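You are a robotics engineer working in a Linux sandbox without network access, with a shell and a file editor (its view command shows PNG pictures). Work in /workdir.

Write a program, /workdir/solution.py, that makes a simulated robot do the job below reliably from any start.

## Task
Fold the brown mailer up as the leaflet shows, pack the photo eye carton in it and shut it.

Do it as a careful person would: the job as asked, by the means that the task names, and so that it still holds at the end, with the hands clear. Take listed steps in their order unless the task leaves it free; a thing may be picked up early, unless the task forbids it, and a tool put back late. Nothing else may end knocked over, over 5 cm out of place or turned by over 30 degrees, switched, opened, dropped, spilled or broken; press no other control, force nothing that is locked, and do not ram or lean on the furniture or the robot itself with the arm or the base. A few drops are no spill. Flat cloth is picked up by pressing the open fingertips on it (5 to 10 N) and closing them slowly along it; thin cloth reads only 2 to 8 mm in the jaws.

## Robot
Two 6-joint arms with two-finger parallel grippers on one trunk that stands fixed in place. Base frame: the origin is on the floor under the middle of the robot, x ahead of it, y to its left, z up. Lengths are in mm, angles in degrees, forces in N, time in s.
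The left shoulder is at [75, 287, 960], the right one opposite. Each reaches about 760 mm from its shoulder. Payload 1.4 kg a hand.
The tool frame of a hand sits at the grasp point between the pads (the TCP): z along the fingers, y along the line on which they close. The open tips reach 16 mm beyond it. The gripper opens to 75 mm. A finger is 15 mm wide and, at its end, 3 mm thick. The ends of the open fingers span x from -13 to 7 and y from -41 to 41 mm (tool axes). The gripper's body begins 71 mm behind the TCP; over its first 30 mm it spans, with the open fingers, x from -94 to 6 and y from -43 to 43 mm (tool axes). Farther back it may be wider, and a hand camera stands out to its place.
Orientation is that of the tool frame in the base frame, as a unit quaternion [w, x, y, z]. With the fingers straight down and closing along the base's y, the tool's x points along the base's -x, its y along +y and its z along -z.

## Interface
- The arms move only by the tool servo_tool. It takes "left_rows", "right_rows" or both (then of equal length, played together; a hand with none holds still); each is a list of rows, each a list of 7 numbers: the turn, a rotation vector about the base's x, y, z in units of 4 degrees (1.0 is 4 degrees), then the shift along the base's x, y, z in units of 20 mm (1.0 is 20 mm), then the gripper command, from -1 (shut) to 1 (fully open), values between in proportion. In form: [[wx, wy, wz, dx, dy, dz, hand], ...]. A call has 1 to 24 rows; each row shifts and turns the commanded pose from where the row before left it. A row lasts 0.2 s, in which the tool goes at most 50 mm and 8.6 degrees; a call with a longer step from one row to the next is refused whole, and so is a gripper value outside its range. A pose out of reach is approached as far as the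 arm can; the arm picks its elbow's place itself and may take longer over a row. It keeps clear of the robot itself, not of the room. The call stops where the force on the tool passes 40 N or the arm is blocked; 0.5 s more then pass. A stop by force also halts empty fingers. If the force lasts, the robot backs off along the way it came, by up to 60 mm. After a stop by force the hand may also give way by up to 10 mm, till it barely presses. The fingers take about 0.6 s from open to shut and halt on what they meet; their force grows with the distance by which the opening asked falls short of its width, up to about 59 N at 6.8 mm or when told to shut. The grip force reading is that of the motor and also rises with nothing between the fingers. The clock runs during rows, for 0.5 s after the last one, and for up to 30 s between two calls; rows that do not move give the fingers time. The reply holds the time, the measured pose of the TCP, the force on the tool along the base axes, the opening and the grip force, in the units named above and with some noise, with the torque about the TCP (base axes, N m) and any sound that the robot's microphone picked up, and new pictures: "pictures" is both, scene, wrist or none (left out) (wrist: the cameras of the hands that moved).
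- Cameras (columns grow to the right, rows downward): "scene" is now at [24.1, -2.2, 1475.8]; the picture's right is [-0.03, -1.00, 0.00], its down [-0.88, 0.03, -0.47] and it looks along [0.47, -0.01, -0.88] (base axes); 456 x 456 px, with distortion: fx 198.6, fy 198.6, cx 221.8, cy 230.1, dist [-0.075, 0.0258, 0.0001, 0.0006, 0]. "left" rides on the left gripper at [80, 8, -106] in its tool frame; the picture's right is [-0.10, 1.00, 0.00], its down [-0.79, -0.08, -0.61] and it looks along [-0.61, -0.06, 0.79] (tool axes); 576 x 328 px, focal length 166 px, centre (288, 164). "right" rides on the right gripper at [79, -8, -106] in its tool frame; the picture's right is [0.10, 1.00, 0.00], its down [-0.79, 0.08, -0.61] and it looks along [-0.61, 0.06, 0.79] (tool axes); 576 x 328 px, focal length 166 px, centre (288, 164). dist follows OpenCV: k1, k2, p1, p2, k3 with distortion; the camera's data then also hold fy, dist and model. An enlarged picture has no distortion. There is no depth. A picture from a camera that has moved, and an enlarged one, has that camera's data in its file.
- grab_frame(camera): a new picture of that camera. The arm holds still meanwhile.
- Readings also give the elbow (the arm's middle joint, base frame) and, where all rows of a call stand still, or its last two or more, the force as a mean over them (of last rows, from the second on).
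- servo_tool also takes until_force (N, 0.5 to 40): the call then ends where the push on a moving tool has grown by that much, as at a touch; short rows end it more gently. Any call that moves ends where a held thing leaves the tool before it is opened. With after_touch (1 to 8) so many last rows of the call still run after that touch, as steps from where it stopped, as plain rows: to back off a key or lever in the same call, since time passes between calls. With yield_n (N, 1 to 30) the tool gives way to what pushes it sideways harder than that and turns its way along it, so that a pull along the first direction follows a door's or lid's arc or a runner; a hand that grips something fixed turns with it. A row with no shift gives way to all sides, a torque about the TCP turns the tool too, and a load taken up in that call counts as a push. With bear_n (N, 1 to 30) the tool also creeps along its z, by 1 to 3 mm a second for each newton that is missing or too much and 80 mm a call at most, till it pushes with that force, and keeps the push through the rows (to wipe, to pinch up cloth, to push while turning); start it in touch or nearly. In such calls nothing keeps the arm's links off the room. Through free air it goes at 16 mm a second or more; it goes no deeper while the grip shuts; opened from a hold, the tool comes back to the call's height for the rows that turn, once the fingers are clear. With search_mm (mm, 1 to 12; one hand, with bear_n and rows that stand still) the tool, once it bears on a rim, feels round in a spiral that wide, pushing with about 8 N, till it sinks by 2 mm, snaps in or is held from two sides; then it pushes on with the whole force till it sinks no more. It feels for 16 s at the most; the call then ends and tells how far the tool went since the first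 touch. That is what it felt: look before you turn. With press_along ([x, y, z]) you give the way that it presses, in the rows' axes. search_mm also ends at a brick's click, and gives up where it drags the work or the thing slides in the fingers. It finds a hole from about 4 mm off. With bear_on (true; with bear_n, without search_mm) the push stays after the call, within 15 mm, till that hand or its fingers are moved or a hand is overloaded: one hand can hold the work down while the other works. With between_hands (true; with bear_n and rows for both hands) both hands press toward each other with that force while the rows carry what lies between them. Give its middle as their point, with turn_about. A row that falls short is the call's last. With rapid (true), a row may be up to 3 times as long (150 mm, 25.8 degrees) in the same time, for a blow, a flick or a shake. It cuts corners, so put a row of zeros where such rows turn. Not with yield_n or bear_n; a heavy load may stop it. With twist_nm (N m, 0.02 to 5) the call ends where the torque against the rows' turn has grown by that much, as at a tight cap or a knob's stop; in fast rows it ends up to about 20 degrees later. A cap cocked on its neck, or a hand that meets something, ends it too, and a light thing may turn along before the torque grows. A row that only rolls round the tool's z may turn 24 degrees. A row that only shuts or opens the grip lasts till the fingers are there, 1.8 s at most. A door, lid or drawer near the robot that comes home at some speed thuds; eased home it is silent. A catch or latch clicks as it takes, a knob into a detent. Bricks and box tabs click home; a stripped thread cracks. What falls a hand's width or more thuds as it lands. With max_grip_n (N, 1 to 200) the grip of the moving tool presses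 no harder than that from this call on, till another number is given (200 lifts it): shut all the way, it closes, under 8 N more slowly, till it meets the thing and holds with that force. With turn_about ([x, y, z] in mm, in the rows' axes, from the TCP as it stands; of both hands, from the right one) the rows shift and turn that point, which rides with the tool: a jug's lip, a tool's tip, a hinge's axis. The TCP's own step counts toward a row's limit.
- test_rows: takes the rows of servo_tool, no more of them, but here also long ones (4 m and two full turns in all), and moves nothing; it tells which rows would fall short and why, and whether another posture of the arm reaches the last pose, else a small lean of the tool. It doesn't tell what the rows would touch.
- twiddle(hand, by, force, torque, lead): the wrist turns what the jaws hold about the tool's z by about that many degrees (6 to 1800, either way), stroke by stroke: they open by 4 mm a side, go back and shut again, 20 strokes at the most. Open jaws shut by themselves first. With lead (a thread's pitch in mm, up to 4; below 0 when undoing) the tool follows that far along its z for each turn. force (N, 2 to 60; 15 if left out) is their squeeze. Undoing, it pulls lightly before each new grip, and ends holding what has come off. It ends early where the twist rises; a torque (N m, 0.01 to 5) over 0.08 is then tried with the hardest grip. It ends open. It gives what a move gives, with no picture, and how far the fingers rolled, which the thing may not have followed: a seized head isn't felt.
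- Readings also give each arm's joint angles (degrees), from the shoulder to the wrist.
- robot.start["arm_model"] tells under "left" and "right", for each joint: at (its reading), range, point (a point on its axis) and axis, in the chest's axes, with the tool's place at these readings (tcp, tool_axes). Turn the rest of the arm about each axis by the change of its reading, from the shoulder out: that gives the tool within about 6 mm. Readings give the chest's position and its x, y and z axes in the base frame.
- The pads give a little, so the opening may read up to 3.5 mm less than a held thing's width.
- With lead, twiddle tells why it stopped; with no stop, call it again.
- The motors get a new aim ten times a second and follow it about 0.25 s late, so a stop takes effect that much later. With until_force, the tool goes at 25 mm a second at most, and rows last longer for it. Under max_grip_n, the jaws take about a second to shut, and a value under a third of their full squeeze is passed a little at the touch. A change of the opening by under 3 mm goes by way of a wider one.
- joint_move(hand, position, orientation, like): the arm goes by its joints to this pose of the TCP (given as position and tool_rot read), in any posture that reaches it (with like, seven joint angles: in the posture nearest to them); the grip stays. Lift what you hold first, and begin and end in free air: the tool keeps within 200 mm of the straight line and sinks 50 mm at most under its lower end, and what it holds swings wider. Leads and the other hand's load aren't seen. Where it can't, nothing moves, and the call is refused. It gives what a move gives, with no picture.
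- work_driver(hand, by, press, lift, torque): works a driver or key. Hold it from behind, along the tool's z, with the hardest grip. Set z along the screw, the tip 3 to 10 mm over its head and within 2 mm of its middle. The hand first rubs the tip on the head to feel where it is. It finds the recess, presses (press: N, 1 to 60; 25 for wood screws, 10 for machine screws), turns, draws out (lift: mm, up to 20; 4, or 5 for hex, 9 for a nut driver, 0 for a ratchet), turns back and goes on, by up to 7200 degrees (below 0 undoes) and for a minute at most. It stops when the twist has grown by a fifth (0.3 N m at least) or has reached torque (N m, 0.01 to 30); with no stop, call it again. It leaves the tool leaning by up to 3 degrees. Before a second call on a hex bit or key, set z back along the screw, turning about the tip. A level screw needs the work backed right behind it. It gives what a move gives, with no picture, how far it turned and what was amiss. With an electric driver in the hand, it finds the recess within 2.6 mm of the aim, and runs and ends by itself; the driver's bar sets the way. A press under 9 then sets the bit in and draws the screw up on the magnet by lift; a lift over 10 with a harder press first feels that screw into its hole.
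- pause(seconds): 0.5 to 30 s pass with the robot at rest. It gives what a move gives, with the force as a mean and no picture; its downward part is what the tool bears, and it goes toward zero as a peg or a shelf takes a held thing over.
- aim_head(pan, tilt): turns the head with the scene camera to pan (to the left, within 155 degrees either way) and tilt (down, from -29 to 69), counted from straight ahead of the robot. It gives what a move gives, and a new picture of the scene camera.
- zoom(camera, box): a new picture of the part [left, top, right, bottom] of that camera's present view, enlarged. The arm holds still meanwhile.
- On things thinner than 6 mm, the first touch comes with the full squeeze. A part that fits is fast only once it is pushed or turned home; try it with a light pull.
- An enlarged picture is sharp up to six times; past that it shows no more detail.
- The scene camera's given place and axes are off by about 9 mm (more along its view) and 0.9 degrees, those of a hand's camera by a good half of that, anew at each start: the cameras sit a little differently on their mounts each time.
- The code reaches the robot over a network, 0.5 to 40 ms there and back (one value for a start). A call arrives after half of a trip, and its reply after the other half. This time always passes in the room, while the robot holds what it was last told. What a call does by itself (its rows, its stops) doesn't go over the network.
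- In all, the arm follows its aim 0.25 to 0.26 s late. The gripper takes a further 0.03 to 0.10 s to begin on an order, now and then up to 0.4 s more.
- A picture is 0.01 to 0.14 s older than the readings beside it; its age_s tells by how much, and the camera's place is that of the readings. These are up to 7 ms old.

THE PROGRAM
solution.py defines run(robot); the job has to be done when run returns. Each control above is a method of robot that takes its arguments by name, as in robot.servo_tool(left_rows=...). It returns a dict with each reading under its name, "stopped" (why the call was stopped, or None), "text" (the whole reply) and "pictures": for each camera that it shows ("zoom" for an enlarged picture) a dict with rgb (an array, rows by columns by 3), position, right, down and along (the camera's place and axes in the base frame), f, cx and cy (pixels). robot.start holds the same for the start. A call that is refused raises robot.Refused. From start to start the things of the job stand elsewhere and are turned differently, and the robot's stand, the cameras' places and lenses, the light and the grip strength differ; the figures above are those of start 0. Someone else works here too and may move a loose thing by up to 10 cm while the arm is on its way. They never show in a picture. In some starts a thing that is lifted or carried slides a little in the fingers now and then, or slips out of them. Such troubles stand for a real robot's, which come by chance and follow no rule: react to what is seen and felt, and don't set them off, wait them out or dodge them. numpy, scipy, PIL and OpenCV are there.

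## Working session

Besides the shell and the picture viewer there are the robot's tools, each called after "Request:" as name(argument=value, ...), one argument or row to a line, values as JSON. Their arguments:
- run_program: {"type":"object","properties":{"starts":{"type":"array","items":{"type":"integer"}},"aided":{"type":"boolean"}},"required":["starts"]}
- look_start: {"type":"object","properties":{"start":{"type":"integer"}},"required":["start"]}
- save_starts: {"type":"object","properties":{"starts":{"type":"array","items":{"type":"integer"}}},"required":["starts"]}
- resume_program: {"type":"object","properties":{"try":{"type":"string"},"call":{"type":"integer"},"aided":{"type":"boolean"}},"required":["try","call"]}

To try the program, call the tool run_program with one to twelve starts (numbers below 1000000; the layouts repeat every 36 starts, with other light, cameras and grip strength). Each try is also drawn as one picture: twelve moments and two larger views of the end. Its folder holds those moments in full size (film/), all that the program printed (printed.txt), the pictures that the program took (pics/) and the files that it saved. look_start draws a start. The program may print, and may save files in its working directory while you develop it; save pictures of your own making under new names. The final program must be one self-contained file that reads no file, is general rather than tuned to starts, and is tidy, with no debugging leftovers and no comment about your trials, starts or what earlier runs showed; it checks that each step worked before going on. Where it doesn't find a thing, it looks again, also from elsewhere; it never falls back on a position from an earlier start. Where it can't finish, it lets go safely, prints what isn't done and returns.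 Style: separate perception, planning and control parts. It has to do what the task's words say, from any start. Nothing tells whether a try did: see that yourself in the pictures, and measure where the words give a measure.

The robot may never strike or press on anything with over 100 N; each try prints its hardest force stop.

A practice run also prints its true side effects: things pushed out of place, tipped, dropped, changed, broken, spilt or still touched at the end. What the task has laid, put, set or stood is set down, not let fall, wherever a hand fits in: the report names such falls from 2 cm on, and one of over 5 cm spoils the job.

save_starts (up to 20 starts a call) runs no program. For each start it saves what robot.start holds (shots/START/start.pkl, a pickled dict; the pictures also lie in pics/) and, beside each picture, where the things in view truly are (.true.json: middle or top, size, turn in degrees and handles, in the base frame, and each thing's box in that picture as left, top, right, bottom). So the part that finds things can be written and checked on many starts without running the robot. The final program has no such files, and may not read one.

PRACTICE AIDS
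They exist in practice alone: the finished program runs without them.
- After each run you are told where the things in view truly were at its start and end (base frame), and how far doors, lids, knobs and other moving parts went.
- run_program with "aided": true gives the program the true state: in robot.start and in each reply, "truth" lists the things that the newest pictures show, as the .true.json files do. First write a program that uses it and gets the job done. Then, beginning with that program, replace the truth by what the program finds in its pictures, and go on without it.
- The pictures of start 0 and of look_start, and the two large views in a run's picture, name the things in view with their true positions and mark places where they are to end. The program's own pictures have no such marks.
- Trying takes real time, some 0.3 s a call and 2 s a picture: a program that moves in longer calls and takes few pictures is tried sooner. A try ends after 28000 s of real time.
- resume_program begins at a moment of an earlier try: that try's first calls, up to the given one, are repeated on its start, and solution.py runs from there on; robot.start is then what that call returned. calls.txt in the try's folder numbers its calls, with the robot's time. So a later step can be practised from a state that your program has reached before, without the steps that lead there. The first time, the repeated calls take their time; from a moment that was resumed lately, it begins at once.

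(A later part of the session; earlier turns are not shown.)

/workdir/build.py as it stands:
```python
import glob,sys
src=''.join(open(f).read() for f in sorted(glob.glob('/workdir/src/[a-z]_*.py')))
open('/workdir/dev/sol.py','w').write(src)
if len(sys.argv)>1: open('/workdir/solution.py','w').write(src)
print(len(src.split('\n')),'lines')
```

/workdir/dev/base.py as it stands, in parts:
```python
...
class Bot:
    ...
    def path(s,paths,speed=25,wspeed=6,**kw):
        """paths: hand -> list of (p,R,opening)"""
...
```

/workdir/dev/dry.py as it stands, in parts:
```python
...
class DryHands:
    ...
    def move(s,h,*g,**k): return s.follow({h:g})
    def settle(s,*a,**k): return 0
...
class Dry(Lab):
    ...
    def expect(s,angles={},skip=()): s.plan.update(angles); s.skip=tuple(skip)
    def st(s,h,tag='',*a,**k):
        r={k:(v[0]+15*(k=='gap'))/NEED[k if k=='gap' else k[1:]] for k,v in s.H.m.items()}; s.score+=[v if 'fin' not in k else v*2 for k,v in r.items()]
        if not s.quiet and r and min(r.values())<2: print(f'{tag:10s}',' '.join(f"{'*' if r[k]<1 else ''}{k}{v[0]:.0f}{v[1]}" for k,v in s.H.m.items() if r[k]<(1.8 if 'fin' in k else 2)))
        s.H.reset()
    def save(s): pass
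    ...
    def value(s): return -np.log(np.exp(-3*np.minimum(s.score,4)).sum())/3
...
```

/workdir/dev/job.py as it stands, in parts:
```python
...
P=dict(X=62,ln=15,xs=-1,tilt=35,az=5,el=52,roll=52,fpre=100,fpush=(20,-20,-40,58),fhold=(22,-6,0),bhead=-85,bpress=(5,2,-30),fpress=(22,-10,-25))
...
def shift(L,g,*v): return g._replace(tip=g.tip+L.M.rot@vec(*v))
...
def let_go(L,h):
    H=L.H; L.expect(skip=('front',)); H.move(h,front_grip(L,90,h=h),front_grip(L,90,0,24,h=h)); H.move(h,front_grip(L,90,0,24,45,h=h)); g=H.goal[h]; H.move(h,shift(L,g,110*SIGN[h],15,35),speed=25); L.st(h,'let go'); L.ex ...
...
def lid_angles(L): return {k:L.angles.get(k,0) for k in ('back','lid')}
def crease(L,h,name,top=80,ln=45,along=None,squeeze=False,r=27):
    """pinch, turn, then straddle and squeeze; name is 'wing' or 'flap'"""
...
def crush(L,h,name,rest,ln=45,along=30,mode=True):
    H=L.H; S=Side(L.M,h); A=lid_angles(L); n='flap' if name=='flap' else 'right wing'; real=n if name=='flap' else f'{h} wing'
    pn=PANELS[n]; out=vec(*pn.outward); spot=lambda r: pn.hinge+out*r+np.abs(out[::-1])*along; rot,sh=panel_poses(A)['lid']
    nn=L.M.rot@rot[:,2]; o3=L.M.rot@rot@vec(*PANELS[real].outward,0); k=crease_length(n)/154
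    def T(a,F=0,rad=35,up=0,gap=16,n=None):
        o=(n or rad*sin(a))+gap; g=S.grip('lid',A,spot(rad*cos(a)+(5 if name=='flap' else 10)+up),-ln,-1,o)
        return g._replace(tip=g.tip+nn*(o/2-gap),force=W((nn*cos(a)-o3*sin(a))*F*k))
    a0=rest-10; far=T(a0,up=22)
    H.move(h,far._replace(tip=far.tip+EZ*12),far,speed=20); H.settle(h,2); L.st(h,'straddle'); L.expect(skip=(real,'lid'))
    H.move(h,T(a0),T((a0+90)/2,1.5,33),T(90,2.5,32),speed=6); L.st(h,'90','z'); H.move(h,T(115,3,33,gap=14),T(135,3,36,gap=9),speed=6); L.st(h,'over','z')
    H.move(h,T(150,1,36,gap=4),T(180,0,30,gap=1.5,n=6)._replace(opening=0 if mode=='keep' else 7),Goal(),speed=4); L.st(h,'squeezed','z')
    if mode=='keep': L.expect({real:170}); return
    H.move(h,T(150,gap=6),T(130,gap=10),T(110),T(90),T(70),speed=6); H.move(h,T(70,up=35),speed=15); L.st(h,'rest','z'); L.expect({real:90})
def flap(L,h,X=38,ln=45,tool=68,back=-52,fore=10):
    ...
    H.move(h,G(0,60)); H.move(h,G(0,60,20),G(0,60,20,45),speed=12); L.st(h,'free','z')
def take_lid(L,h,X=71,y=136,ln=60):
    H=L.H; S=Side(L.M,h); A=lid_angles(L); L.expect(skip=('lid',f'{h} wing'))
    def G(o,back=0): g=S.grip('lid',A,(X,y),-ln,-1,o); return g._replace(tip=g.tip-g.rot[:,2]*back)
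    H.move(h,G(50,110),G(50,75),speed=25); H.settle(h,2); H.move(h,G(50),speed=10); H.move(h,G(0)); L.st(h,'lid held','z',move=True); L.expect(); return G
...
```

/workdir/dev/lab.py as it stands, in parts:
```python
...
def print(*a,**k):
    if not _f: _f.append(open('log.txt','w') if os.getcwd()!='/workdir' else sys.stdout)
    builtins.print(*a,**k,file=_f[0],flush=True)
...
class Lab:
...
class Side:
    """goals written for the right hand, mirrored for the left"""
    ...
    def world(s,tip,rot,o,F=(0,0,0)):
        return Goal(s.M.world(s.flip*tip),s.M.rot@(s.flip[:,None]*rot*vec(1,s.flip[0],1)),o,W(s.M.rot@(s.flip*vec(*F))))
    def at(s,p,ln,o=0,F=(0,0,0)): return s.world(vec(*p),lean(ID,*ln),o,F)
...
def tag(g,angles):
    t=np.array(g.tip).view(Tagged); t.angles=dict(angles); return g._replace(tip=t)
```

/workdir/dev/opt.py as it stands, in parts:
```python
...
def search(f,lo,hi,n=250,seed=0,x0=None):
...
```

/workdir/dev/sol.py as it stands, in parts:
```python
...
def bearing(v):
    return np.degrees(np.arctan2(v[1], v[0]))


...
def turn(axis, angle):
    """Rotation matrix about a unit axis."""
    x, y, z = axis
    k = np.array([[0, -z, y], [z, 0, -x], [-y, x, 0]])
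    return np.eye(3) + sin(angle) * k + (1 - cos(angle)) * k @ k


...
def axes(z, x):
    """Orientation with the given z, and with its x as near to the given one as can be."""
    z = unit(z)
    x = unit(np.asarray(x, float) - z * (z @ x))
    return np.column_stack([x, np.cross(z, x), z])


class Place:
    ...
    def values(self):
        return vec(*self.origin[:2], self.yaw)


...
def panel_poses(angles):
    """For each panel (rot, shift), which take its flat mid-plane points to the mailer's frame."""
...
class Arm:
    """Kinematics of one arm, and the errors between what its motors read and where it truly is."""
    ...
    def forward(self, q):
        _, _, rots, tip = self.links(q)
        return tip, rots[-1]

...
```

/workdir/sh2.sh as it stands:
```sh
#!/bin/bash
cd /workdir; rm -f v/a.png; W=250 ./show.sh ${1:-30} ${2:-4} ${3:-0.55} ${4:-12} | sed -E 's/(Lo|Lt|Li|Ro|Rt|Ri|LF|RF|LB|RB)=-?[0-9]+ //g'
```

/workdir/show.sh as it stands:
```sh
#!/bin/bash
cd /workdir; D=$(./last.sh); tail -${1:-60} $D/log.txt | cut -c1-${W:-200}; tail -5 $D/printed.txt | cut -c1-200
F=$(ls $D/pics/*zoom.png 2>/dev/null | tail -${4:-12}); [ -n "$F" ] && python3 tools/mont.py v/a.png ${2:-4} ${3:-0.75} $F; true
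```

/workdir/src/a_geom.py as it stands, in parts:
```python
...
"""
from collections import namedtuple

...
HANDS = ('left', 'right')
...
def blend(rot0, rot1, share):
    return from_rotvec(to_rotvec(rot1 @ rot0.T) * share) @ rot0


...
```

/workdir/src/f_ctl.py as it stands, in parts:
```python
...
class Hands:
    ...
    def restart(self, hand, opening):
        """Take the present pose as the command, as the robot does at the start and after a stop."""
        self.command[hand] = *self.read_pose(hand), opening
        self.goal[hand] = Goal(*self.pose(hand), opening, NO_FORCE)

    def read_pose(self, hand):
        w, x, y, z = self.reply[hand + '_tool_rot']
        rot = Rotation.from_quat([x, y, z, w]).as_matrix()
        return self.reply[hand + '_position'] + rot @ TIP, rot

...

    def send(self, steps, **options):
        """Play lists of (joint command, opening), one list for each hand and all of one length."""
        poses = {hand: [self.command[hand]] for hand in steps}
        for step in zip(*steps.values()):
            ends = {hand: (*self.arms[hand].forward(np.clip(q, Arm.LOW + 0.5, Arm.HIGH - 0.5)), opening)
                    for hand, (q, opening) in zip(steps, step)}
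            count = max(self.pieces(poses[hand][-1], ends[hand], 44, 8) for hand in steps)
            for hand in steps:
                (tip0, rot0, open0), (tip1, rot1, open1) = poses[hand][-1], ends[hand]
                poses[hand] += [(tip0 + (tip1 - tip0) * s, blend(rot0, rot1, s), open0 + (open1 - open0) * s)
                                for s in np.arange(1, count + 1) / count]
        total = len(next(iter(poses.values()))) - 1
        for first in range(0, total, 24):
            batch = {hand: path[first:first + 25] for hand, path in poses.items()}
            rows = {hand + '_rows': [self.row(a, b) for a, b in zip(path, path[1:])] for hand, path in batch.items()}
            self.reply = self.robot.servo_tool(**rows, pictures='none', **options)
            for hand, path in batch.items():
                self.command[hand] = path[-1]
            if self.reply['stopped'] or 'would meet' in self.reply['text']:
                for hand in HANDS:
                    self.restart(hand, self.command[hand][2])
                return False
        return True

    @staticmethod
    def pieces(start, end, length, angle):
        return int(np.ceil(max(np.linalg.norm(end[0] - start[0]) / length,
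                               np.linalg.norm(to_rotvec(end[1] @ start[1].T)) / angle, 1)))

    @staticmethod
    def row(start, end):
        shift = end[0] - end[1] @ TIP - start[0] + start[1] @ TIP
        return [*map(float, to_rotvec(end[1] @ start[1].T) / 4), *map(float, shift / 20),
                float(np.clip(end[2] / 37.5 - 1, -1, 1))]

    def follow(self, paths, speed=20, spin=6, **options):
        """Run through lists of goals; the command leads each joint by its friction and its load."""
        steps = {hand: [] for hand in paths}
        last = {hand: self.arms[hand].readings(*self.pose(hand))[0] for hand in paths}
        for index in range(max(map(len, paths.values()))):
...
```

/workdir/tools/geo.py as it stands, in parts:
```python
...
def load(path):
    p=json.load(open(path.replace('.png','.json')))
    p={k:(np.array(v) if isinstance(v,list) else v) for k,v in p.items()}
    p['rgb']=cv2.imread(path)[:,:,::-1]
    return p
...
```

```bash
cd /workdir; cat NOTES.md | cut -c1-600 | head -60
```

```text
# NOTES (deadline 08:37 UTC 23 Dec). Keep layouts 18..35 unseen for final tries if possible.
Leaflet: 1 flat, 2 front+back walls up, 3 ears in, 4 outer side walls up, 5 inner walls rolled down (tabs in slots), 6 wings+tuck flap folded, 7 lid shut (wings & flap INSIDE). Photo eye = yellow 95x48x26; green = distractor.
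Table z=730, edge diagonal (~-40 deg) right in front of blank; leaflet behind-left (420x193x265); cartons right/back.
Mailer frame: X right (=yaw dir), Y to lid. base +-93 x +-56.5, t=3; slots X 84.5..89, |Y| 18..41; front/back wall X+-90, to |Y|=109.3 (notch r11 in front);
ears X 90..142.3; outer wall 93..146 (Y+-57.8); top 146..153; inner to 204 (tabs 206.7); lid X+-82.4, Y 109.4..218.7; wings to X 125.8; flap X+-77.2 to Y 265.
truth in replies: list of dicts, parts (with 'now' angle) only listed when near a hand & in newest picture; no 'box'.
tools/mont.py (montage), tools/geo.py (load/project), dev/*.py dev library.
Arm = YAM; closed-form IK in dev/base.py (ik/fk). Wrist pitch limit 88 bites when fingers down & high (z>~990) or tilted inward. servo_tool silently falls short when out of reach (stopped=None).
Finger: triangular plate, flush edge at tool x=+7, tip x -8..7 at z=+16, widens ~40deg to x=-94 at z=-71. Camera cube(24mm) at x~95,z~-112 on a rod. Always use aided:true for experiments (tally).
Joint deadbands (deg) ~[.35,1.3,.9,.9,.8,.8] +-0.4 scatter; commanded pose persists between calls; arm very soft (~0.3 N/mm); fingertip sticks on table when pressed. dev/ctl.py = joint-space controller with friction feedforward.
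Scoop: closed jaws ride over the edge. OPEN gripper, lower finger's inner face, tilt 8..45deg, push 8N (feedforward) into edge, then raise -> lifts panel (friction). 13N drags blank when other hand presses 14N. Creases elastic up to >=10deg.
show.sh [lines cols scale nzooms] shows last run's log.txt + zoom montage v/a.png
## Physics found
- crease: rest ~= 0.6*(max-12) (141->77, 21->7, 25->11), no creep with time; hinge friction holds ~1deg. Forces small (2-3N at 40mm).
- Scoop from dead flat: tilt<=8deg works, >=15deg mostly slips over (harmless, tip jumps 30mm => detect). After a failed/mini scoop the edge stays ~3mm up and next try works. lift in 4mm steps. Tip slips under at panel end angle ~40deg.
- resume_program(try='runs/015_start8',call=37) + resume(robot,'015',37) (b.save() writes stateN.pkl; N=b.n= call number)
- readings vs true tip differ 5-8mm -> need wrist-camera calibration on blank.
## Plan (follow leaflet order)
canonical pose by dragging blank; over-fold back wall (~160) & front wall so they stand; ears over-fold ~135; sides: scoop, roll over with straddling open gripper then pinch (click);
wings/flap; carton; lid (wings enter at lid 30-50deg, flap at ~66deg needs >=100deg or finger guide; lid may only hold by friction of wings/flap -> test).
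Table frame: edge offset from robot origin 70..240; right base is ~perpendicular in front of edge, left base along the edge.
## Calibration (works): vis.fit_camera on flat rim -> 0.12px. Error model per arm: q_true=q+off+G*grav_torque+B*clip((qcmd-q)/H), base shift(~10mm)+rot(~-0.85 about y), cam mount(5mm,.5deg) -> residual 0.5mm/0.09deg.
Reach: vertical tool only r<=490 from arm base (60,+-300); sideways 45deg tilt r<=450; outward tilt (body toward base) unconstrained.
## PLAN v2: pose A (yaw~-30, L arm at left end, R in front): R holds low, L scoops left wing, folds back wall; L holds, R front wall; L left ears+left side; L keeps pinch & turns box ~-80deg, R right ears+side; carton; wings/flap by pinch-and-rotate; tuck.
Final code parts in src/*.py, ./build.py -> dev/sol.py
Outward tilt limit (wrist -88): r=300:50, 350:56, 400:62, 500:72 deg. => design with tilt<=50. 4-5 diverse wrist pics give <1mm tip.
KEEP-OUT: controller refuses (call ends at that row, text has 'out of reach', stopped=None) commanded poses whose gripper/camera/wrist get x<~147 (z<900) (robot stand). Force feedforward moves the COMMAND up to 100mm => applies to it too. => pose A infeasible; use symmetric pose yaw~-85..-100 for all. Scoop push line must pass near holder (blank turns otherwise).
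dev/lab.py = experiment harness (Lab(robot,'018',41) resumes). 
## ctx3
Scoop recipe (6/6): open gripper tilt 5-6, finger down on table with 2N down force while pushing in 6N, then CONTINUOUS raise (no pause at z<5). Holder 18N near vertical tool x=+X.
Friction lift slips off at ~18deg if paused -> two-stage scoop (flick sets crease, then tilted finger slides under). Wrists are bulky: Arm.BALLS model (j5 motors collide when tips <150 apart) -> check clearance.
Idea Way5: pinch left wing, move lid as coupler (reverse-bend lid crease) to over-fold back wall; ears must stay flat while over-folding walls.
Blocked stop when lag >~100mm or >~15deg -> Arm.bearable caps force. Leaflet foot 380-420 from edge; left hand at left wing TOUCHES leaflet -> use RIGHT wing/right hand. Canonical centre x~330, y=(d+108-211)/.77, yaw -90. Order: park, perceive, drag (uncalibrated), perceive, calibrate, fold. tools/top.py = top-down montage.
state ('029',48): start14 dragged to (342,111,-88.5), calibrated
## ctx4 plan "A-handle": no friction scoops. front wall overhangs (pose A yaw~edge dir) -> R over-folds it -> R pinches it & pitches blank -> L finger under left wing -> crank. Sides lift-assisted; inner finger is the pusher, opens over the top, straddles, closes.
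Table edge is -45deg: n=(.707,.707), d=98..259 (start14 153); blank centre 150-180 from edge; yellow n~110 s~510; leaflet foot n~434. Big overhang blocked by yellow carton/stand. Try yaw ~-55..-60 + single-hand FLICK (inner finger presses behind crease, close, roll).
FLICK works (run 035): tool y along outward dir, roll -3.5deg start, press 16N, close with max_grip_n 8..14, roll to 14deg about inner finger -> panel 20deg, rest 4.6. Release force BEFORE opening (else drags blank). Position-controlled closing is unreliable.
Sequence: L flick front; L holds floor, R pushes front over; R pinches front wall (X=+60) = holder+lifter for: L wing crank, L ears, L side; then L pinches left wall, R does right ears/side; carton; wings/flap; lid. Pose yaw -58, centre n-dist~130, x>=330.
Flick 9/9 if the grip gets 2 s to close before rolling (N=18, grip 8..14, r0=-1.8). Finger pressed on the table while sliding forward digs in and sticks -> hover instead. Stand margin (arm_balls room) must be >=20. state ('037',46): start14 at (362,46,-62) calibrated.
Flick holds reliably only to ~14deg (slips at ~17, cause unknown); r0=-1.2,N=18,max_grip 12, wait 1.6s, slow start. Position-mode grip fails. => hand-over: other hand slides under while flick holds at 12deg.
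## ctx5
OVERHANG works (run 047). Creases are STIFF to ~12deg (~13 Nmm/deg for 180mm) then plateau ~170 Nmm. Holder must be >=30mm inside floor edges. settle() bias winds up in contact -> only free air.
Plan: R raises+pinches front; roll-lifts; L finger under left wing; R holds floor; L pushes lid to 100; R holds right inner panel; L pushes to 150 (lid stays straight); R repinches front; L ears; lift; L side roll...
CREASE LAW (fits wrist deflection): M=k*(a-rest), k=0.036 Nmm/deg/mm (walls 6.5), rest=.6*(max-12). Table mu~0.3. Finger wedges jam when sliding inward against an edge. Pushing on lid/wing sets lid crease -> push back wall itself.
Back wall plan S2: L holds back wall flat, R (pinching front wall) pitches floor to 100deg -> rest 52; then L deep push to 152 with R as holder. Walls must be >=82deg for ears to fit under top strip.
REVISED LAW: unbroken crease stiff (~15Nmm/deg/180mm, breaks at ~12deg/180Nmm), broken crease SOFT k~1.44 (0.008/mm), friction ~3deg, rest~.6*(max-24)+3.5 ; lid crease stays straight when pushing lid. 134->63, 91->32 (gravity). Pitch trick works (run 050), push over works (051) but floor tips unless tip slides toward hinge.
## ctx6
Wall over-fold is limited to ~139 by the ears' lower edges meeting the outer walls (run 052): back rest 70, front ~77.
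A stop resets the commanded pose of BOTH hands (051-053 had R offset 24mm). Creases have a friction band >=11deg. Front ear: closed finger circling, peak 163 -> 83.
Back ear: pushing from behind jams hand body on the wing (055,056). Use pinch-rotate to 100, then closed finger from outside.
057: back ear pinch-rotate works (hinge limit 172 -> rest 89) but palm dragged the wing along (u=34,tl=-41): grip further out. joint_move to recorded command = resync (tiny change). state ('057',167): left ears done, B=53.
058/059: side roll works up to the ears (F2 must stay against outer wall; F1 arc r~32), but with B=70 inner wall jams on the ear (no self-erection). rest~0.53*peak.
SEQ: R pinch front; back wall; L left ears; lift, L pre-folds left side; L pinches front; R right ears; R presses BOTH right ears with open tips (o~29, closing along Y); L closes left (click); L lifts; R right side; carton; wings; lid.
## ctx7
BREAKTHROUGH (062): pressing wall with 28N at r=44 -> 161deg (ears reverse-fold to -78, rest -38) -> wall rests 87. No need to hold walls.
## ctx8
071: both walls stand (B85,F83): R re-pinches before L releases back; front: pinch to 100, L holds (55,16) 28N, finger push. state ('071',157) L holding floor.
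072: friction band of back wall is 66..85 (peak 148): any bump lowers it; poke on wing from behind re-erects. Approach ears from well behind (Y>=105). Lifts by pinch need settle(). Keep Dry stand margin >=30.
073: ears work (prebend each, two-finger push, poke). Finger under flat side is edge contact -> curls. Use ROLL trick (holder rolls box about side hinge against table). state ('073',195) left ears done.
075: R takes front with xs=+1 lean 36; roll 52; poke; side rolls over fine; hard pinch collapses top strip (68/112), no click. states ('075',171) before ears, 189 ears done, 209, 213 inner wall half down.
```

```bash
cd /workdir; python3 - <<'E'
import re
s=open('dev/job.py').read()
i=s.index('def take_lid'); s=s[:i]
s+='''P.update(wall=(33,-5,-90),wallat=(90.5,0),tX=12,tln=22)
def hold_wall(L,h,F=16):
    H=L.H; S=Side(L.M,h); ln=P['wall']; X,Y=P['wallat']; L.expect(skip=(f'{h} top',f'{h} inner',f'{h} outer'))
    H.move(h,S.at((X+45,Y-20,110),ln),S.at((X,Y,66),ln),speed=20); H.settle(h,1); H.move(h,S.at((X,Y,57),ln),speed=4); H.move(h,S.at((X,Y,57),ln,0,(0,0,-F))); L.st(h,'wall','z',move=True)
def tuck(L,h):
    H=L.H; S=Side(L.M,h); A=lid_angles(L); B=85; X,ln=P['tX'],P['tln']; th0=L.angles['flap']; L.expect(skip=('lid','flap'))
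    def pts(a,th,s,r):
        rot,sh=panel_poses({'back':B,'lid':a+90-B})['lid']; c=sh+rot@vec(X,218.7,0)
        return c+rot@vec(0,-s,-1.5),c+rot@vec(0,r*cos(th)+1.5*sin(th),r*sin(th)-1.5*cos(th)),rot
    def G(rear,tilt,o,a,th,F=(0,0,0)):
        Rt=turn(EX,tilt); R=Rt@axes(-vec(sin(ln),0,cos(ln)),EX)
        return tag(S.world(rear+Rt@vec(0,-o/2,7*sin(ln)),R,o,F),{'back':B,'lid':a+90-B,'flap':th})
    def U(a,s,tilt=0,o=75,F=0,off=(0,0,0),th=th0):
        rear,_,rot=pts(a,th,s,0); return G(rear+off,tilt,o,a,th,rot[:,2]*F)
    def T(a,th,s,r=36,F=(0,0,0)):
        rear,front,_=pts(a,th,s,r); v=rear-front; return G(rear,bearing(v[1:]),np.linalg.norm(v),a,th,F)
    H.move(h,U(0,22,off=(0,10,70)),U(0,22,off=(0,8,0)),speed=20); H.settle(h,1.5); L.st(h,'over')
    H.move(h,U(10,22,F=.3),U(20,22,F=.5),U(35,22,F=.8),speed=6); L.st(h,'35','z')
    H.move(h,U(47,23,F=1),U(58,24,F=1),speed=5); L.st(h,'58','z'); L.save()
    H.move(h,T(58,th0,25,37,(0,0,-.8)),T(58,75,28,37,(0,.3,-.8)),speed=4); L.st(h,'75','z')
    H.move(h,T(58,92,34,36,(0,.8,-.8)),T(59,110,42,35,(0,1.3,-.8)),speed=4); L.st(h,'110','z'); L.save()
    H.move(h,T(66,110,42,33,(0,1.3,-1)),T(74,106,42,27,(0,1,-1.2)),speed=3); L.st(h,'in','z'); L.save()
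    rear,front,_=pts(74,106,42,27); v=rear-front; t=bearing(v[1:])
    H.move(h,U(75,42,t*.3,np.linalg.norm(v)+4,1.2,th=100),U(78,42,2,62,1.5,th=98),speed=4); L.st(h,'clear','z')
    H.move(h,U(86,42,2,66,3,th=94),U(93,42,0,66,6,th=90),Goal(),speed=4); L.st(h,'pressed','z'); L.save()
    H.move(h,U(90,42,0,66,th=90),U(90,42,0,66,off=(0,0,20),th=90),speed=4); H.move(h,U(90,42,0,66,off=(40,0,80),th=90),speed=20); L.st(h,'shut','z')
def seq(L):
    hold_wall(L,'left'); tuck(L,'right')
'''
open('dev/job.py','w').write(s)
E
cat > /tmp/t3.py <<'E'
import sys,time,pickle; sys.path.insert(0,'/workdir/dev')
from dry import *
from job import *
A={'back':85,'front':90,'left wing':85,'right wing':85,'flap':59,'lid':5}; A.update({f'{h} {n}':90 for h in HANDS for n in ('outer','top','inner','front ear','back ear')})
def f(p,d,quiet=True):
    L=Dry(*p,d,A,step=60,full=not quiet,quiet=quiet); seq(L); return L.value()
if __name__=='__main__':
    M=pickle.load(open('/workdir/runs/087_start14/state406.pkl','rb'))[1]; print(M.values())
    for wall in ((33,-5,-90),(33,-5,90),(33,-15,-90),(33,-20,90)):
        P['wall']=wall; print(wall,f(M.values(),153,False))
E
python3 /tmp/t3.py
```

```text
[380.7 113.  -92. ]
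wall       lcard13Lw
over       *rlim-7far
(33, -5, -90) -0.5668461953944047
wall       *llim-62j6
over       *rlim-7far
(33, -5, 90) -5.198764804710143
over       *rlim-7far
(33, -15, -90) -0.5664386683772015
wall       *llim-59j6
over       *rlim-7far
(33, -20, 90) -4.9448339647710995
```

```bash
cd /workdir; sed -i 's/U(0,22,off=(0,10,70))/U(0,22,off=(0,10,45))/; s/tln=22/tln=33/' dev/job.py; python3 - <<'E'
import sys; sys.path.insert(0,'/tmp')
from t3 import *
print(f((380.7,113,-92),153,False))
E
cat > solution.py <<'E'
import sys; sys.path.insert(0,'/workdir/dev')
from job import *
def run(robot):
    L=Lab(robot,'087',406); H=L.H; h='right'
    L.st(h,'','z',move=True); H.move(h,shift(L,H.goal[h],60,20,30)); let_go(L,'left'); L.st(h,'','z',move=True); L.save(); hold_wall(L,'left'); L.save(); tuck(L,h)
E
```

```text
wall       lcard13Lw
1.5490655074066613
```

Request:
resume_program(
  try="runs/087_start14",
  call=406,
  aided=true,
)

```text
start 14: the program ran to its end; ended at 579 s after 34 calls; force stops 0; side effects: none; picture: runs/088_start14/film.png
truly, at the start (base frame, mm): brown mailer middle [382.0, 86.0, 731.0], turned -81.0 degrees; photo eye carton middle [549.0, -175.0, 743.0], turned 117.0 degrees; brown mailer inside top [386.0, 86.0, 733.0], turned -81.0 degrees; brown mailer left front ear middle [283.0, 185.0, 731.0], turned to -0.0 degrees (shut 90.0, open 0.0); brown mailer front wall middle [301.0, 72.0, 731.0], turned to 0.0 degrees (shut 90.0, open 0.0); brown mailer left outer wall middle [363.0, 204.0, 731.0], turned to -0.0 degrees (shut 90.0, open 0.0); brown mailer left wall top middle [358.0, 233.0, 731.0], turned to 0.0 degrees (shut 90.0, open 0.0); brown mailer left inner wall middle [353.0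, 262.0, 731.0], turned to 0.0 degrees (shut 90.0, open 0.0); brown mailer left back ear middle [444.0, 212.0, 731.0], turned to 0.0 degrees (shut 90.0, open 0.0); brown mailer back wall middle [465.0, 99.0, 731.0], turned to -0.0 degrees (shut 90.0, open 0.0); brown mailer right front ear middle [321.0, -41.0, 731.0], turned to -0.0 degrees (shut 90.0, open 0.0); brown mailer right outer wall middle [402.0, -33.0, 731.0], turned to -0.0 degrees (shut 90.0, open 0.0); brown mailer left lid wing middle [529.0, 212.0, 731.0], turned to 0.0 degrees (shut 90.0, open 0.0); brown mailer right wall top middle [407.0, -62.0, 731.0], turned to 0.0 degrees (shut 90.0, open 0.0); brown mailer right back ear middle [482.0, -14.0, 731.0], turned to 0.0 degrees (shut 90.0, open 0.0); brown mailer lid middle [545.0, 112.0, 731.0], turned to -0.0 degrees (shut 90.0, open 0.0)
truly, at the end (base frame, mm): brown mailer middle [324.0, 97.0, 731.0], turned -100.0 degrees; photo eye carton middle [315.0, 82.0, 746.0], turned -100.0 degrees; brown mailer inside top [328.0, 96.0, 733.0], turned -100.0 degrees; brown mailer tuck flap middle [343.0, 93.0, 902.0], turned to 58.6 degrees (shut 90.0, open 0.0); brown mailer left wall top middle [340.0, 185.0, 785.0], turned to 84.3 degrees (shut 90.0, open 0.0); brown mailer left lid wing middle [366.0, 173.0, 838.0], turned to 87.7 degrees (shut 90.0, open 0.0); brown mailer left outer wall middle [340.0, 189.0, 758.0], turned to 89.5 degrees (shut 90.0, open 0.0); brown mailer lid middle [371.0, 88.0, 839.0], turned to 6.3 degrees (shut 90.0, open 0.0); brown mailer left inner wall middle [339.0, 182.0, 759.0], turned to 94.9 degrees (shut 90.0, open 0.0); brown mailer right lid wing middle [337.0, 7.0, 838.0], turned to 79.1 degrees (shut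 90.0, open 0.0); brown mailer right wall top middle [308.0, 8.0, 785.0], turned to 80.5 degrees (shut 90.0, open 0.0); brown mailer back wall middle [379.0, 87.0, 758.0], turned to 91.5 degrees (shut 90.0, open 0.0); brown mailer right inner wall middle [309.0, 12.0, 760.0], turned to 98.6 degrees (shut 90.0, open 0.0); brown mailer right back ear middle [339.0, 2.0, 756.0], turned to 89.5 degrees (shut 90.0, open 0.0); brown mailer right outer wall middle [307.0, 5.0, 758.0], turned to 89.6 degrees (shut 90.0, open 0.0); brown mailer right front ear middle [277.0, 13.0, 757.0], turned to 89.5 degrees (shut 90.0, open 0.0)
truly, parts that move: brown mailer left front ear turns from 90 (shut) to 0 (open) degrees: -0 at the start, -0 to -0 on the way, -0 at the end; brown mailer front wall turns from 90 (shut) to 0 (open) degrees: 0 at the start, 0 to 90.5 on the way, 90.5 at the end; brown mailer left outer wall turns from 90 (shut) to 0 (open) degrees: -0 at the start, -0 to 89.6 on the way, 89.5 at the end; brown mailer left wall top turns from 90 (shut) to 0 (open) degrees: 0 at the start, 0 to 84.3 on the way, 84.3 at the end; brown mailer left inner wall turns from 90 (shut) to 0 (open) degrees: 0 at the start, 0 to 94.9 on the way, 94.9 at the end; brown mailer left back ear turns from 90 (shut) to 0 (open) degrees: 0 at the start, 0 to 89.7 on the way, 89.5 at the end; brown mailer back wall turns from 90 (shut) to 0 (open) degrees: -0 at the start, -0 to 91.5 on the way, 91.5 at the end; brown mailer right front ear turns from 90 (shut) to 0 (open) degrees: -0 at the start, -0 to 89.5 on the way, 89.5 at the end
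```

```bash
cd /workdir; ./sh2.sh 30 4 0.55 12
```

```text
#407  r [ 74.5  14.8 189.8] e [ 2.   1.7 -3.1] 0d o20 gap92 F [-4.  3. -2.] B=84 Lw=88 Rw=78 F=90 lid=3 flap=59 | dM [0. 0.] 0.0 t0
#411 let go l [-159.   -35.8  100.5] e [-1.7  5.7 -3.4] 1d o24 gap242 F [ 1. -3. -0.] 
#412  r [134.8  35.9 220.2] e [ 2.6  2.5 -2.8] 1d o20 gap242 F [-3.  3. -1.] B=84 Lw=88 Rw=78 F=90 lid=2 flap=59 | dM [0. 0.] 0.0 t0
== saved 412
#420 wall l [-91.1  -2.9  54.3] e [-0.9 -3.  -2.7] 1d o0 gap228 F [ 1.  2. 11.] B=84 Lw=88 Rw=78 F=90 lid=2 flap=59 | dM [0. 0.] 0.0 t0
== saved 420
#423 over r [ 11.2  33.6 144.8] e [-0.8  0.5 -0.5] 0d o75 gap84 F [ 1. -2. -2.] 
#425 35 r [ 11.8 -14.2 134.6] e [-0.2 11.   4.2] 2d o75 gap82 F [-4.  6.  2.] B=92 Lw=88 Rw=78 F=90 lid=21 flap=58 | dM [ 0.  -0.3] -0.1 t0
#427 58 r [  6.1 -17.2 118. ] e [-5.9 30.7 13.5] 7d o75 gap74 F [-2.  6.  5.] B=92 Lw=88 Rw=79 F=90 lid=26 flap=58 | dM [ 0.  -0.3] -0.1 t0
== saved 427
   #428 ! stopped in row 5 (right hand): the held thing left the tool; the commanded pose is now the measured one stopped in row 5 (right hand): the held thing left the tool; the commanded pose is now the measured one
#429 75 r [  8.   -3.8 118.8] e [0. 0. 0.] 0d o57 gap73 F [ 3. -2. -0.] B=92 Lw=88 Rw=79 F=90 lid=12 flap=60 | dM [  1.3 -12.6] -6.7 t0
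#431 110 r [  8.3  -8.6 103.8] e [-3.7 10.8 16.9] 2d o49 gap70 F [ 6. -5.  9.] B=91 Lw=88 Rw=79 F=90 lid=19 flap=63 | dM [  0.7 -20.7] -9.7 t0
== saved 431
#433 in r [  6.7 -14.   96.5] e [-5.3 11.7 27.2] 3d o49 gap70 F [ 5. -5. 17.] B=91 Lw=88 Rw=79 F=90 lid=26 flap=65 | dM [  0.3 -19.9] -9.7 t0
== saved 433
#435 clear r [ 0.1  0.7 97.9] e [-11.9  36.3  25.5] 7d o62 gap59 F [ 5. -2.  8.] B=91 Lw=88 Rw=79 F=90 lid=9 flap=89 | dM [ -1.1 -13.4] -1.6 t0
#437 pressed r [ 0.1 -0.3 96.6] e [-11.9  38.8  40.6] 8d o66 gap59 F [ 5. -2. 16.] B=91 Lw=88 Rw=79 F=90 lid=8 flap=89 | dM [ -1.  -13.7] -1.7 t0
== saved 437
#440 shut r [ 48.6 -44.6 138.7] e [-3.4 -5.4 -0.8] 2d o66 gap121 F [-4.  3.  0.] B=92 Lw=88 Rw=79 F=90 lid=6 flap=59 | dM [ 18.3 -56.5] -8.1 t0
```

View /workdir/v/a.png

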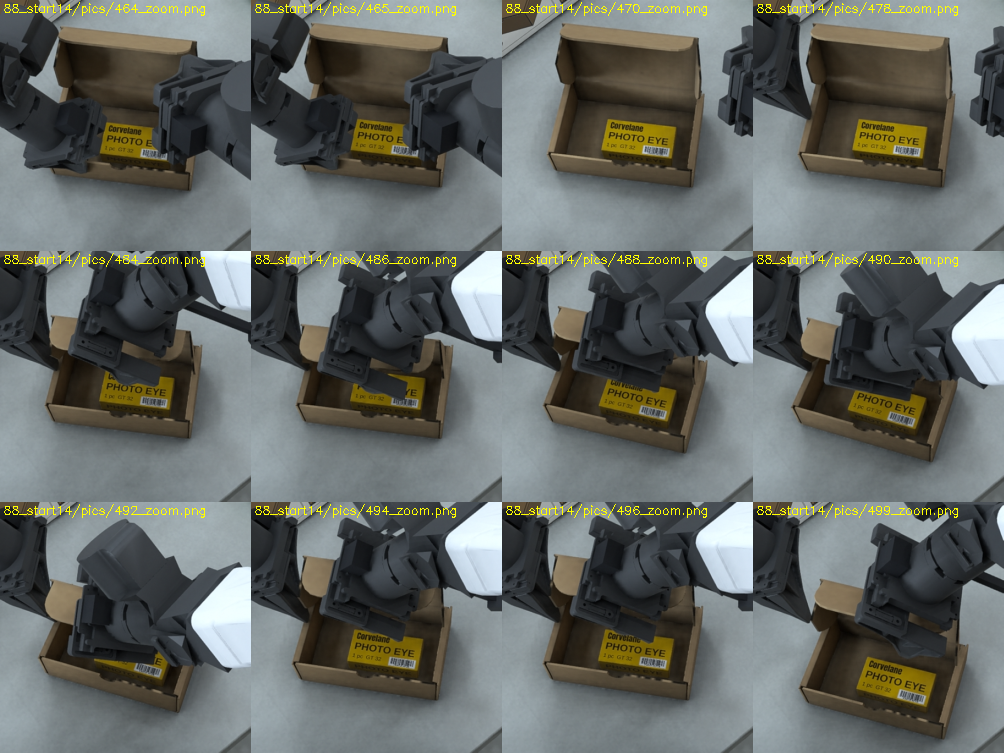

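```bash
cd /workdir; python3 - <<'E'
s=open('src/f_ctl.py').read()
i=s.index('    def send('); j=s.index('    @staticmethod\n    def pieces')
s=s[:i]+'''    def send(self, steps, **options):
        """Play lists of (joint command, opening), one list for each hand and all of one length."""
        aims = [{hand: (*self.arms[hand].forward(np.clip(q, Arm.LOW + 0.5, Arm.HIGH - 0.5)), opening)
                 for hand, (q, opening) in zip(steps, step)} for step in zip(*steps.values())]
        while aims:
            aims = self.subdivide(aims)
            batch, aims = aims[:24], aims[24:]
            last, rows = dict(self.command), {hand + '_rows': [] for hand in batch[0]}
            for aim in batch:
                for hand in batch[0]:
                    rows[hand + '_rows'].append(self.row(last[hand], aim.get(hand, last[hand])))
                last.update(aim)
            self.reply = self.robot.servo_tool(**rows, pictures='none', **options)
            self.command = last
            slip = re.search(r'row (\\d+).*left the tool', self.reply['stopped'] or '')
            if slip:
                # The stop has dropped both commands, so take them up again where they were.
                done = int(slip.group(1)) - 1
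                aims = [{**last, **batch[done]}] + batch[done + 1:] + aims
                self.command = {hand: (*self.read_pose(hand), aims[0][hand][2]) for hand in HANDS}
            elif self.reply['stopped'] or 'would meet' in self.reply['text']:
                for hand in HANDS:
                    self.restart(hand, self.command[hand][2])
                return False
        return True

    def subdivide(self, aims):
        """The same way in steps that are short enough for a row."""
        last, way = dict(self.command), []
        for aim in aims:
            count = max(self.pieces(last[hand], end, 44.01, 8.01) for hand, end in aim.items())
            for s in np.arange(1, count + 1) / count:
                way.append({hand: (last[hand][0] + (tip - last[hand][0]) * s, blend(last[hand][1], rot, s),
                                   last[hand][2] + (opening - last[hand][2]) * s)
                            for hand, (tip, rot, opening) in aim.items()})
            last.update(aim)
        return way

'''+s[j:]
open('src/f_ctl.py','w').write(s)
s=open('src/a_geom.py').read().replace('from collections import','import re\nfrom collections import'); open('src/a_geom.py','w').write(s)
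s=open('dev/job.py').read().replace("_replace(opening=0 if mode=='keep' else 7)","_replace(opening=0 if mode=='keep' else P.get('sq',3))"); open('dev/job.py','w').write(s)
E
python3 build.py
cat > solution.py <<'E'
import sys; sys.path.insert(0,'/workdir/dev')
from job import *
def run(robot):
    L=Lab(robot,'083',354); H=L.H; h='right'
    L.st(h,'','z',move=True); H.move('left',Side(L.M,'left').at((170,-20,130),P['wall']),speed=25); hold_wall(L,'left',20); L.save(); crease(L,h,'wing',95,squeeze=True); L.st(h,'','z',move=True); L.save(); flap(L,h,X=12,ln=38); L.st(h,'','z',move=True); L.save(); tuck(L,h)
E
```

```text
653 lines
```

Request:
resume_program(
  try="runs/083_start14",
  call=354,
  aided=true,
)

```text
start 14: the program ran to its end; ended at 576 s after 84 calls; force stops 0; side effects: mailer lid is still touched; mailer left roll is still touched; picture: runs/089_start14/film.png
truly, at the start (base frame, mm): brown mailer middle [382.0, 86.0, 731.0], turned -81.0 degrees; photo eye carton middle [549.0, -175.0, 743.0], turned 117.0 degrees; brown mailer inside top [386.0, 86.0, 733.0], turned -81.0 degrees; brown mailer left front ear middle [283.0, 185.0, 731.0], turned to -0.0 degrees (shut 90.0, open 0.0); brown mailer front wall middle [301.0, 72.0, 731.0], turned to 0.0 degrees (shut 90.0, open 0.0); brown mailer left outer wall middle [363.0, 204.0, 731.0], turned to -0.0 degrees (shut 90.0, open 0.0); brown mailer left wall top middle [358.0, 233.0, 731.0], turned to 0.0 degrees (shut 90.0, open 0.0); brown mailer left inner wall middle [353.0, 262.0, 731.0], turned to 0.0 degrees (shut 90.0, open 0.0); brown mailer left back ear middle [444.0, 212.0, 731.0], turned to 0.0 degrees (shut 90.0, open 0.0); brown mailer back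 wall middle [465.0, 99.0, 731.0], turned to -0.0 degrees (shut 90.0, open 0.0); brown mailer right front ear middle [321.0, -41.0, 731.0], turned to -0.0 degrees (shut 90.0, open 0.0); brown mailer right outer wall middle [402.0, -33.0, 731.0], turned to -0.0 degrees (shut 90.0, open 0.0); brown mailer left lid wing middle [529.0, 212.0, 731.0], turned to 0.0 degrees (shut 90.0, open 0.0); brown mailer right wall top middle [407.0, -62.0, 731.0], turned to 0.0 degrees (shut 90.0, open 0.0); brown mailer right back ear middle [482.0, -14.0, 731.0], turned to 0.0 degrees (shut 90.0, open 0.0); brown mailer lid middle [545.0, 112.0, 731.0], turned to -0.0 degrees (shut 90.0, open 0.0)
truly, at the end (base frame, mm): brown mailer middle [366.0, 106.0, 731.0], turned -101.0 degrees; photo eye carton middle [357.0, 92.0, 746.0], turned -101.0 degrees; brown mailer inside top [370.0, 105.0, 733.0], turned -101.0 degrees; brown mailer left wall top middle [383.0, 194.0, 785.0], turned to 84.8 degrees (shut 90.0, open 0.0); brown mailer left lid wing middle [397.0, 184.0, 829.0], turned to 87.7 degrees (shut 90.0, open 0.0); brown mailer left outer wall middle [384.0, 198.0, 758.0], turned to 89.5 degrees (shut 90.0, open 0.0); brown mailer left inner wall middle [383.0, 191.0, 759.0], turned to 94.4 degrees (shut 90.0, open 0.0); brown mailer tuck flap middle [356.0, 108.0, 887.0], turned to 62.8 degrees (shut 90.0, open 0.0); brown mailer right lid wing middle [366.0, 25.0, 829.0], turned to 97.2 degrees (shut 90.0, open 0.0); brown mailer left back ear middle [414.0, 188.0, 756.0], turned to 89.5 degrees (shut 90.0, open 0.0); brown mailer lid middle [399.0, 99.0, 835.0], turned to 21.3 degrees (shut 90.0, open 0.0); brown mailer right wall top middle [349.0, 17.0, 785.0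], turned to 80.1 degrees (shut 90.0, open 0.0); brown mailer front wall middle [310.0, 117.0, 758.0], turned to 88.8 degrees (shut 90.0, open 0.0); brown mailer right inner wall middle [349.0, 21.0, 760.0], turned to 99.0 degrees (shut 90.0, open 0.0); brown mailer right outer wall middle [348.0, 14.0, 758.0], turned to 89.6 degrees (shut 90.0, open 0.0); brown mailer back wall middle [421.0, 95.0, 758.0], turned to 91.4 degrees (shut 90.0, open 0.0)
truly, parts that move: brown mailer left front ear turns from 90 (shut) to 0 (open) degrees: -0 at the start, -0 to -0 on the way, -0 at the end; brown mailer front wall turns from 90 (shut) to 0 (open) degrees: 0 at the start, 0 to 90.8 on the way, 88.8 at the end; brown mailer left outer wall turns from 90 (shut) to 0 (open) degrees: -0 at the start, -0 to 90.5 on the way, 89.5 at the end; brown mailer left wall top turns from 90 (shut) to 0 (open) degrees: 0 at the start, 0 to 84.8 on the way, 84.8 at the end; brown mailer left inner wall turns from 90 (shut) to 0 (open) degrees: 0 at the start, 0 to 94.9 on the way, 94.4 at the end; brown mailer left back ear turns from 90 (shut) to 0 (open) degrees: 0 at the start, 0 to 90 on the way, 89.5 at the end; brown mailer back wall turns from 90 (shut) to 0 (open) degrees: -0 at the start, -0 to 91.5 on the way, 91.4 at the end; brown mailer right front ear turns from 90 (shut) to 0 (open) degrees: -0 at the start, -14.6 to 158.2 on the way, 89.5 at the end
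```

```bash
cd /workdir; ./sh2.sh 40 4 0.55 12
```

```text
#373 turned r [ 78.4  35.7 122.2] e [-1.6 -3.9 -2.7] 2d o2 gap121 F [ 6. -3. -0.] B=86 Lw=88 Rw=93 F=89 | dM [-0.3  0.1] 0.3 t0
#376 free r [116.7  23.4 159. ] e [0.7 2.5 0.5] 0d o16 gap193 F [-3.  5.  0.] B=86 Lw=88 Rw=46 F=89 | dM [-0.2  0.2] 0.2 t0
#378 straddle r [143.1  65.9 121.7] e [ 0.6  1.4 -1.1] 0d o37 gap216 F [ 1. -1. -2.] 
#380 90 r [ 91.8  63.8 123.4] e [-0.6  4.9  0.1] 1d o48 gap166 F [ 4. -4.  0.] B=86 Lw=88 Rw=74 F=89 | dM [-0.3  0.1] 0.3 t1
#382 over r [ 71.1  64.6 122.2] e [ 4.2  5.9 -1.1] 1d o34 gap147 F [ 7. -7.  1.] B=86 Lw=88 Rw=112 F=89 lid=-3 | dM [-0.8  0.4] 0.3 t3
   #383 ! stopped in row 5 (right hand): the held thing left the tool; the commanded pose is now the measured one stopped in row 5 (right hand): the held thing left the tool; the commanded pose is now the measured one
   #384 ! stopped in row 2 (right hand): the held thing left the tool; the commanded pose is now the measured one stopped in row 2 (right hand): the held thing left the tool; the commanded pose is now the measured one
   #385 ! stopped in row 2 (right hand): the held thing left the tool; the commanded pose is now the measured one stopped in row 2 (right hand): the held thing left the tool; the commanded pose is now the measured one
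   #386 ! stopped in row 2 (right hand): the held thing left the tool; the commanded pose is now the measured one stopped in row 2 (right hand): the held thing left the tool; the commanded pose is now the measured one
   #387 ! stopped in row 2 (right hand): the held thing left the tool; the commanded pose is now the measured one stopped in row 2 (right hand): the held thing left the tool; the commanded pose is now the measured one
   #388 ! stopped in row 2 (right hand): the held thing left the tool; the commanded pose is now the measured one stopped in row 2 (right hand): the held thing left the tool; the commanded pose is now the measured one
   #389 ! stopped in row 2 (right hand): the held thing left the tool; the commanded pose is now the measured one stopped in row 2 (right hand): the held thing left the tool; the commanded pose is now the measured one
#391 squeezed r [ 73.5  67.5 119.8] e [11.1  2.8 -3. ] 2d o4 gap149 F [ 4. -6. -1.] B=86 Lw=88 Rw=166 F=89 | dM [-2.1  1.6] 1.2 t1
#394 rest r [140.6  58.7 120.3] e [ 1.2  0.2 -3.1] 1d o50 gap216 F [-3.  5. -2.] B=85 Lw=88 Rw=97 F=89 | dM [-2.1  1.5] 1.1 t0
#395  r [143.8  54.3 120.3] e [ 1.2  0.1 -3.1] 1d o50 gap216 F [-2.  5. -2.] B=85 Lw=88 Rw=97 F=89 | dM [0. 0.] 0.0 t0
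== saved 395
   IK! 1 [ 67.4  82.4 260.3] [ 31.6  59.2  13.6  89.1  56.1 -46.2] -3.7
#403 held r [ 13.7  72.8 175.7] e [  1.7  -2.4 -14.1] 2d o2 gap105 F [-6.  7. -1.] B=85 Lw=88 Rw=97 F=89 | dM [-0.  -0.1] -0.1 t0
#405 turned r [ 13.3  45.5 168.2] e [ 1.3 -2.  -4.9] 2d o2 gap87 F [ 1. -1.  3.] B=85 Lw=88 Rw=97 F=89 lid=8 flap=64 | dM [-0.  -0.3] 0.1 t0
#407 back r [ 13.2 123.9 139.4] e [1.2 1.3 7.9] 1d o2 gap70 F [ 4. -6.  6.] B=84 Lw=88 Rw=97 F=89 lid=-35 flap=111 | dM [0.2 0.1] 0.4 t0
#409 fore r [ 13.8  15.8 164.7] e [ 1.8 -1.6 -7.3] 1d o2 gap93 F [-6.  4.  1.] B=90 Lw=88 Rw=97 F=89 lid=15 flap=51 | dM [0.2 0.4] 0.6 t0
#412 free r [ 40.9   7.3 193.5] e [ 1.2 -0.1 -1.2] 0d o20 gap132 F [-4.  3. -2.] B=91 Lw=88 Rw=97 F=89 lid=2 flap=53 | dM [0.4 0.4] 0.7 t0
#413  r [ 40.6   6.4 193.5] e [ 1.2 -0.1 -1.2] 0d o20 gap132 F [-4.  3. -2.] B=91 Lw=88 Rw=97 F=89 lid=2 flap=53 | dM [0. 0.] 0.0 t0
== saved 413
#418 over r [ 13.8  31.3 143.8] e [ 1.8 -1.8 -1.5] 1d o75 gap87 F [-2.  2. -1.] 
#420 35 r [ 13.3 -13.3 131.8] e [ 1.3 12.   1.4] 3d o75 gap84 F [-3.  7.  1.] B=92 Lw=88 Rw=97 F=89 lid=21 flap=53 | dM [-0.2 -0.6] -0.2 t0
#422 58 r [ 10.1 -35.2 109.6] e [-1.9 12.7  5.1] 3d o75 gap80 F [-3.  4.  2.] B=92 Lw=88 Rw=97 F=89 lid=43 flap=53 | dM [-0.1 -0.6] -0.3 t0
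== saved 422
#424 75 r [  9.4 -14.4 115.2] e [-2.6 19.7 18.2] 5d o55 gap78 F [-1.  3.  4.] B=91 Lw=88 Rw=97 F=89 lid=29 flap=92 | dM [-0.6 -2.6] -1.4 t0
   #425 ! stopped in row 6 (right hand): the held thing left the tool; the commanded pose is now the measured one stopped in row 6 (right hand): the held thing left the tool; the commanded pose is now the measured one
#427 110 r [  8.3   2.  107.6] e [-3.7 21.4 20.7] 5d o47 gap70 F [ 0. -1.  6.] B=91 Lw=88 Rw=97 F=89 lid=24 flap=111 | dM [-0.5 -2.6] -1.5 t0
== saved 427
   #428 ! stopped in row 8 (right hand): the held thing left the tool; the commanded pose is now the measured one stopped in row 8 (right hand): the held thing left the tool; the commanded pose is now the measured one
#430 in r [ 6.6  0.  95.3] e [-5.4 25.8 26. ] 6d o46 gap68 F [ 3. -0.  8.] B=91 Lw=88 Rw=97 F=89 lid=30 flap=65 | dM [-0.3 -2.8] -1.6 t0
== saved 430
#432 clear r [ 5.1 -0.1 92.6] e [-6.9 35.4 20.2] 7d o63 gap64 F [ 4. -2.  5.] B=91 Lw=88 Rw=97 F=89 lid=23 flap=75 | dM [-0.3 -4. ] -1.8 t0
#434 pressed r [ 4.8 -3.1 88.4] e [-7.2 36.1 32.4] 9d o67 gap63 F [ 2. -1. 14.] B=91 Lw=88 Rw=97 F=89 lid=26 flap=72 | dM [-0.3 -4. ] -1.8 t0
== saved 434
   #436 ! stopped in row 4 (right hand): the held thing left the tool; the commanded pose is now the measured one stopped in row 4 (right hand): the held thing left the tool; the commanded pose is now the measured one
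#438 shut r [ 44.6 -33.6 130.8] e [-7.4  5.6 -8.7] 1d o66 gap111 F [-3.  4.  0.] B=91 Lw=88 Rw=97 F=89 lid=21 flap=63 | dM [  3.2 -18.1] -9.9 t0
```

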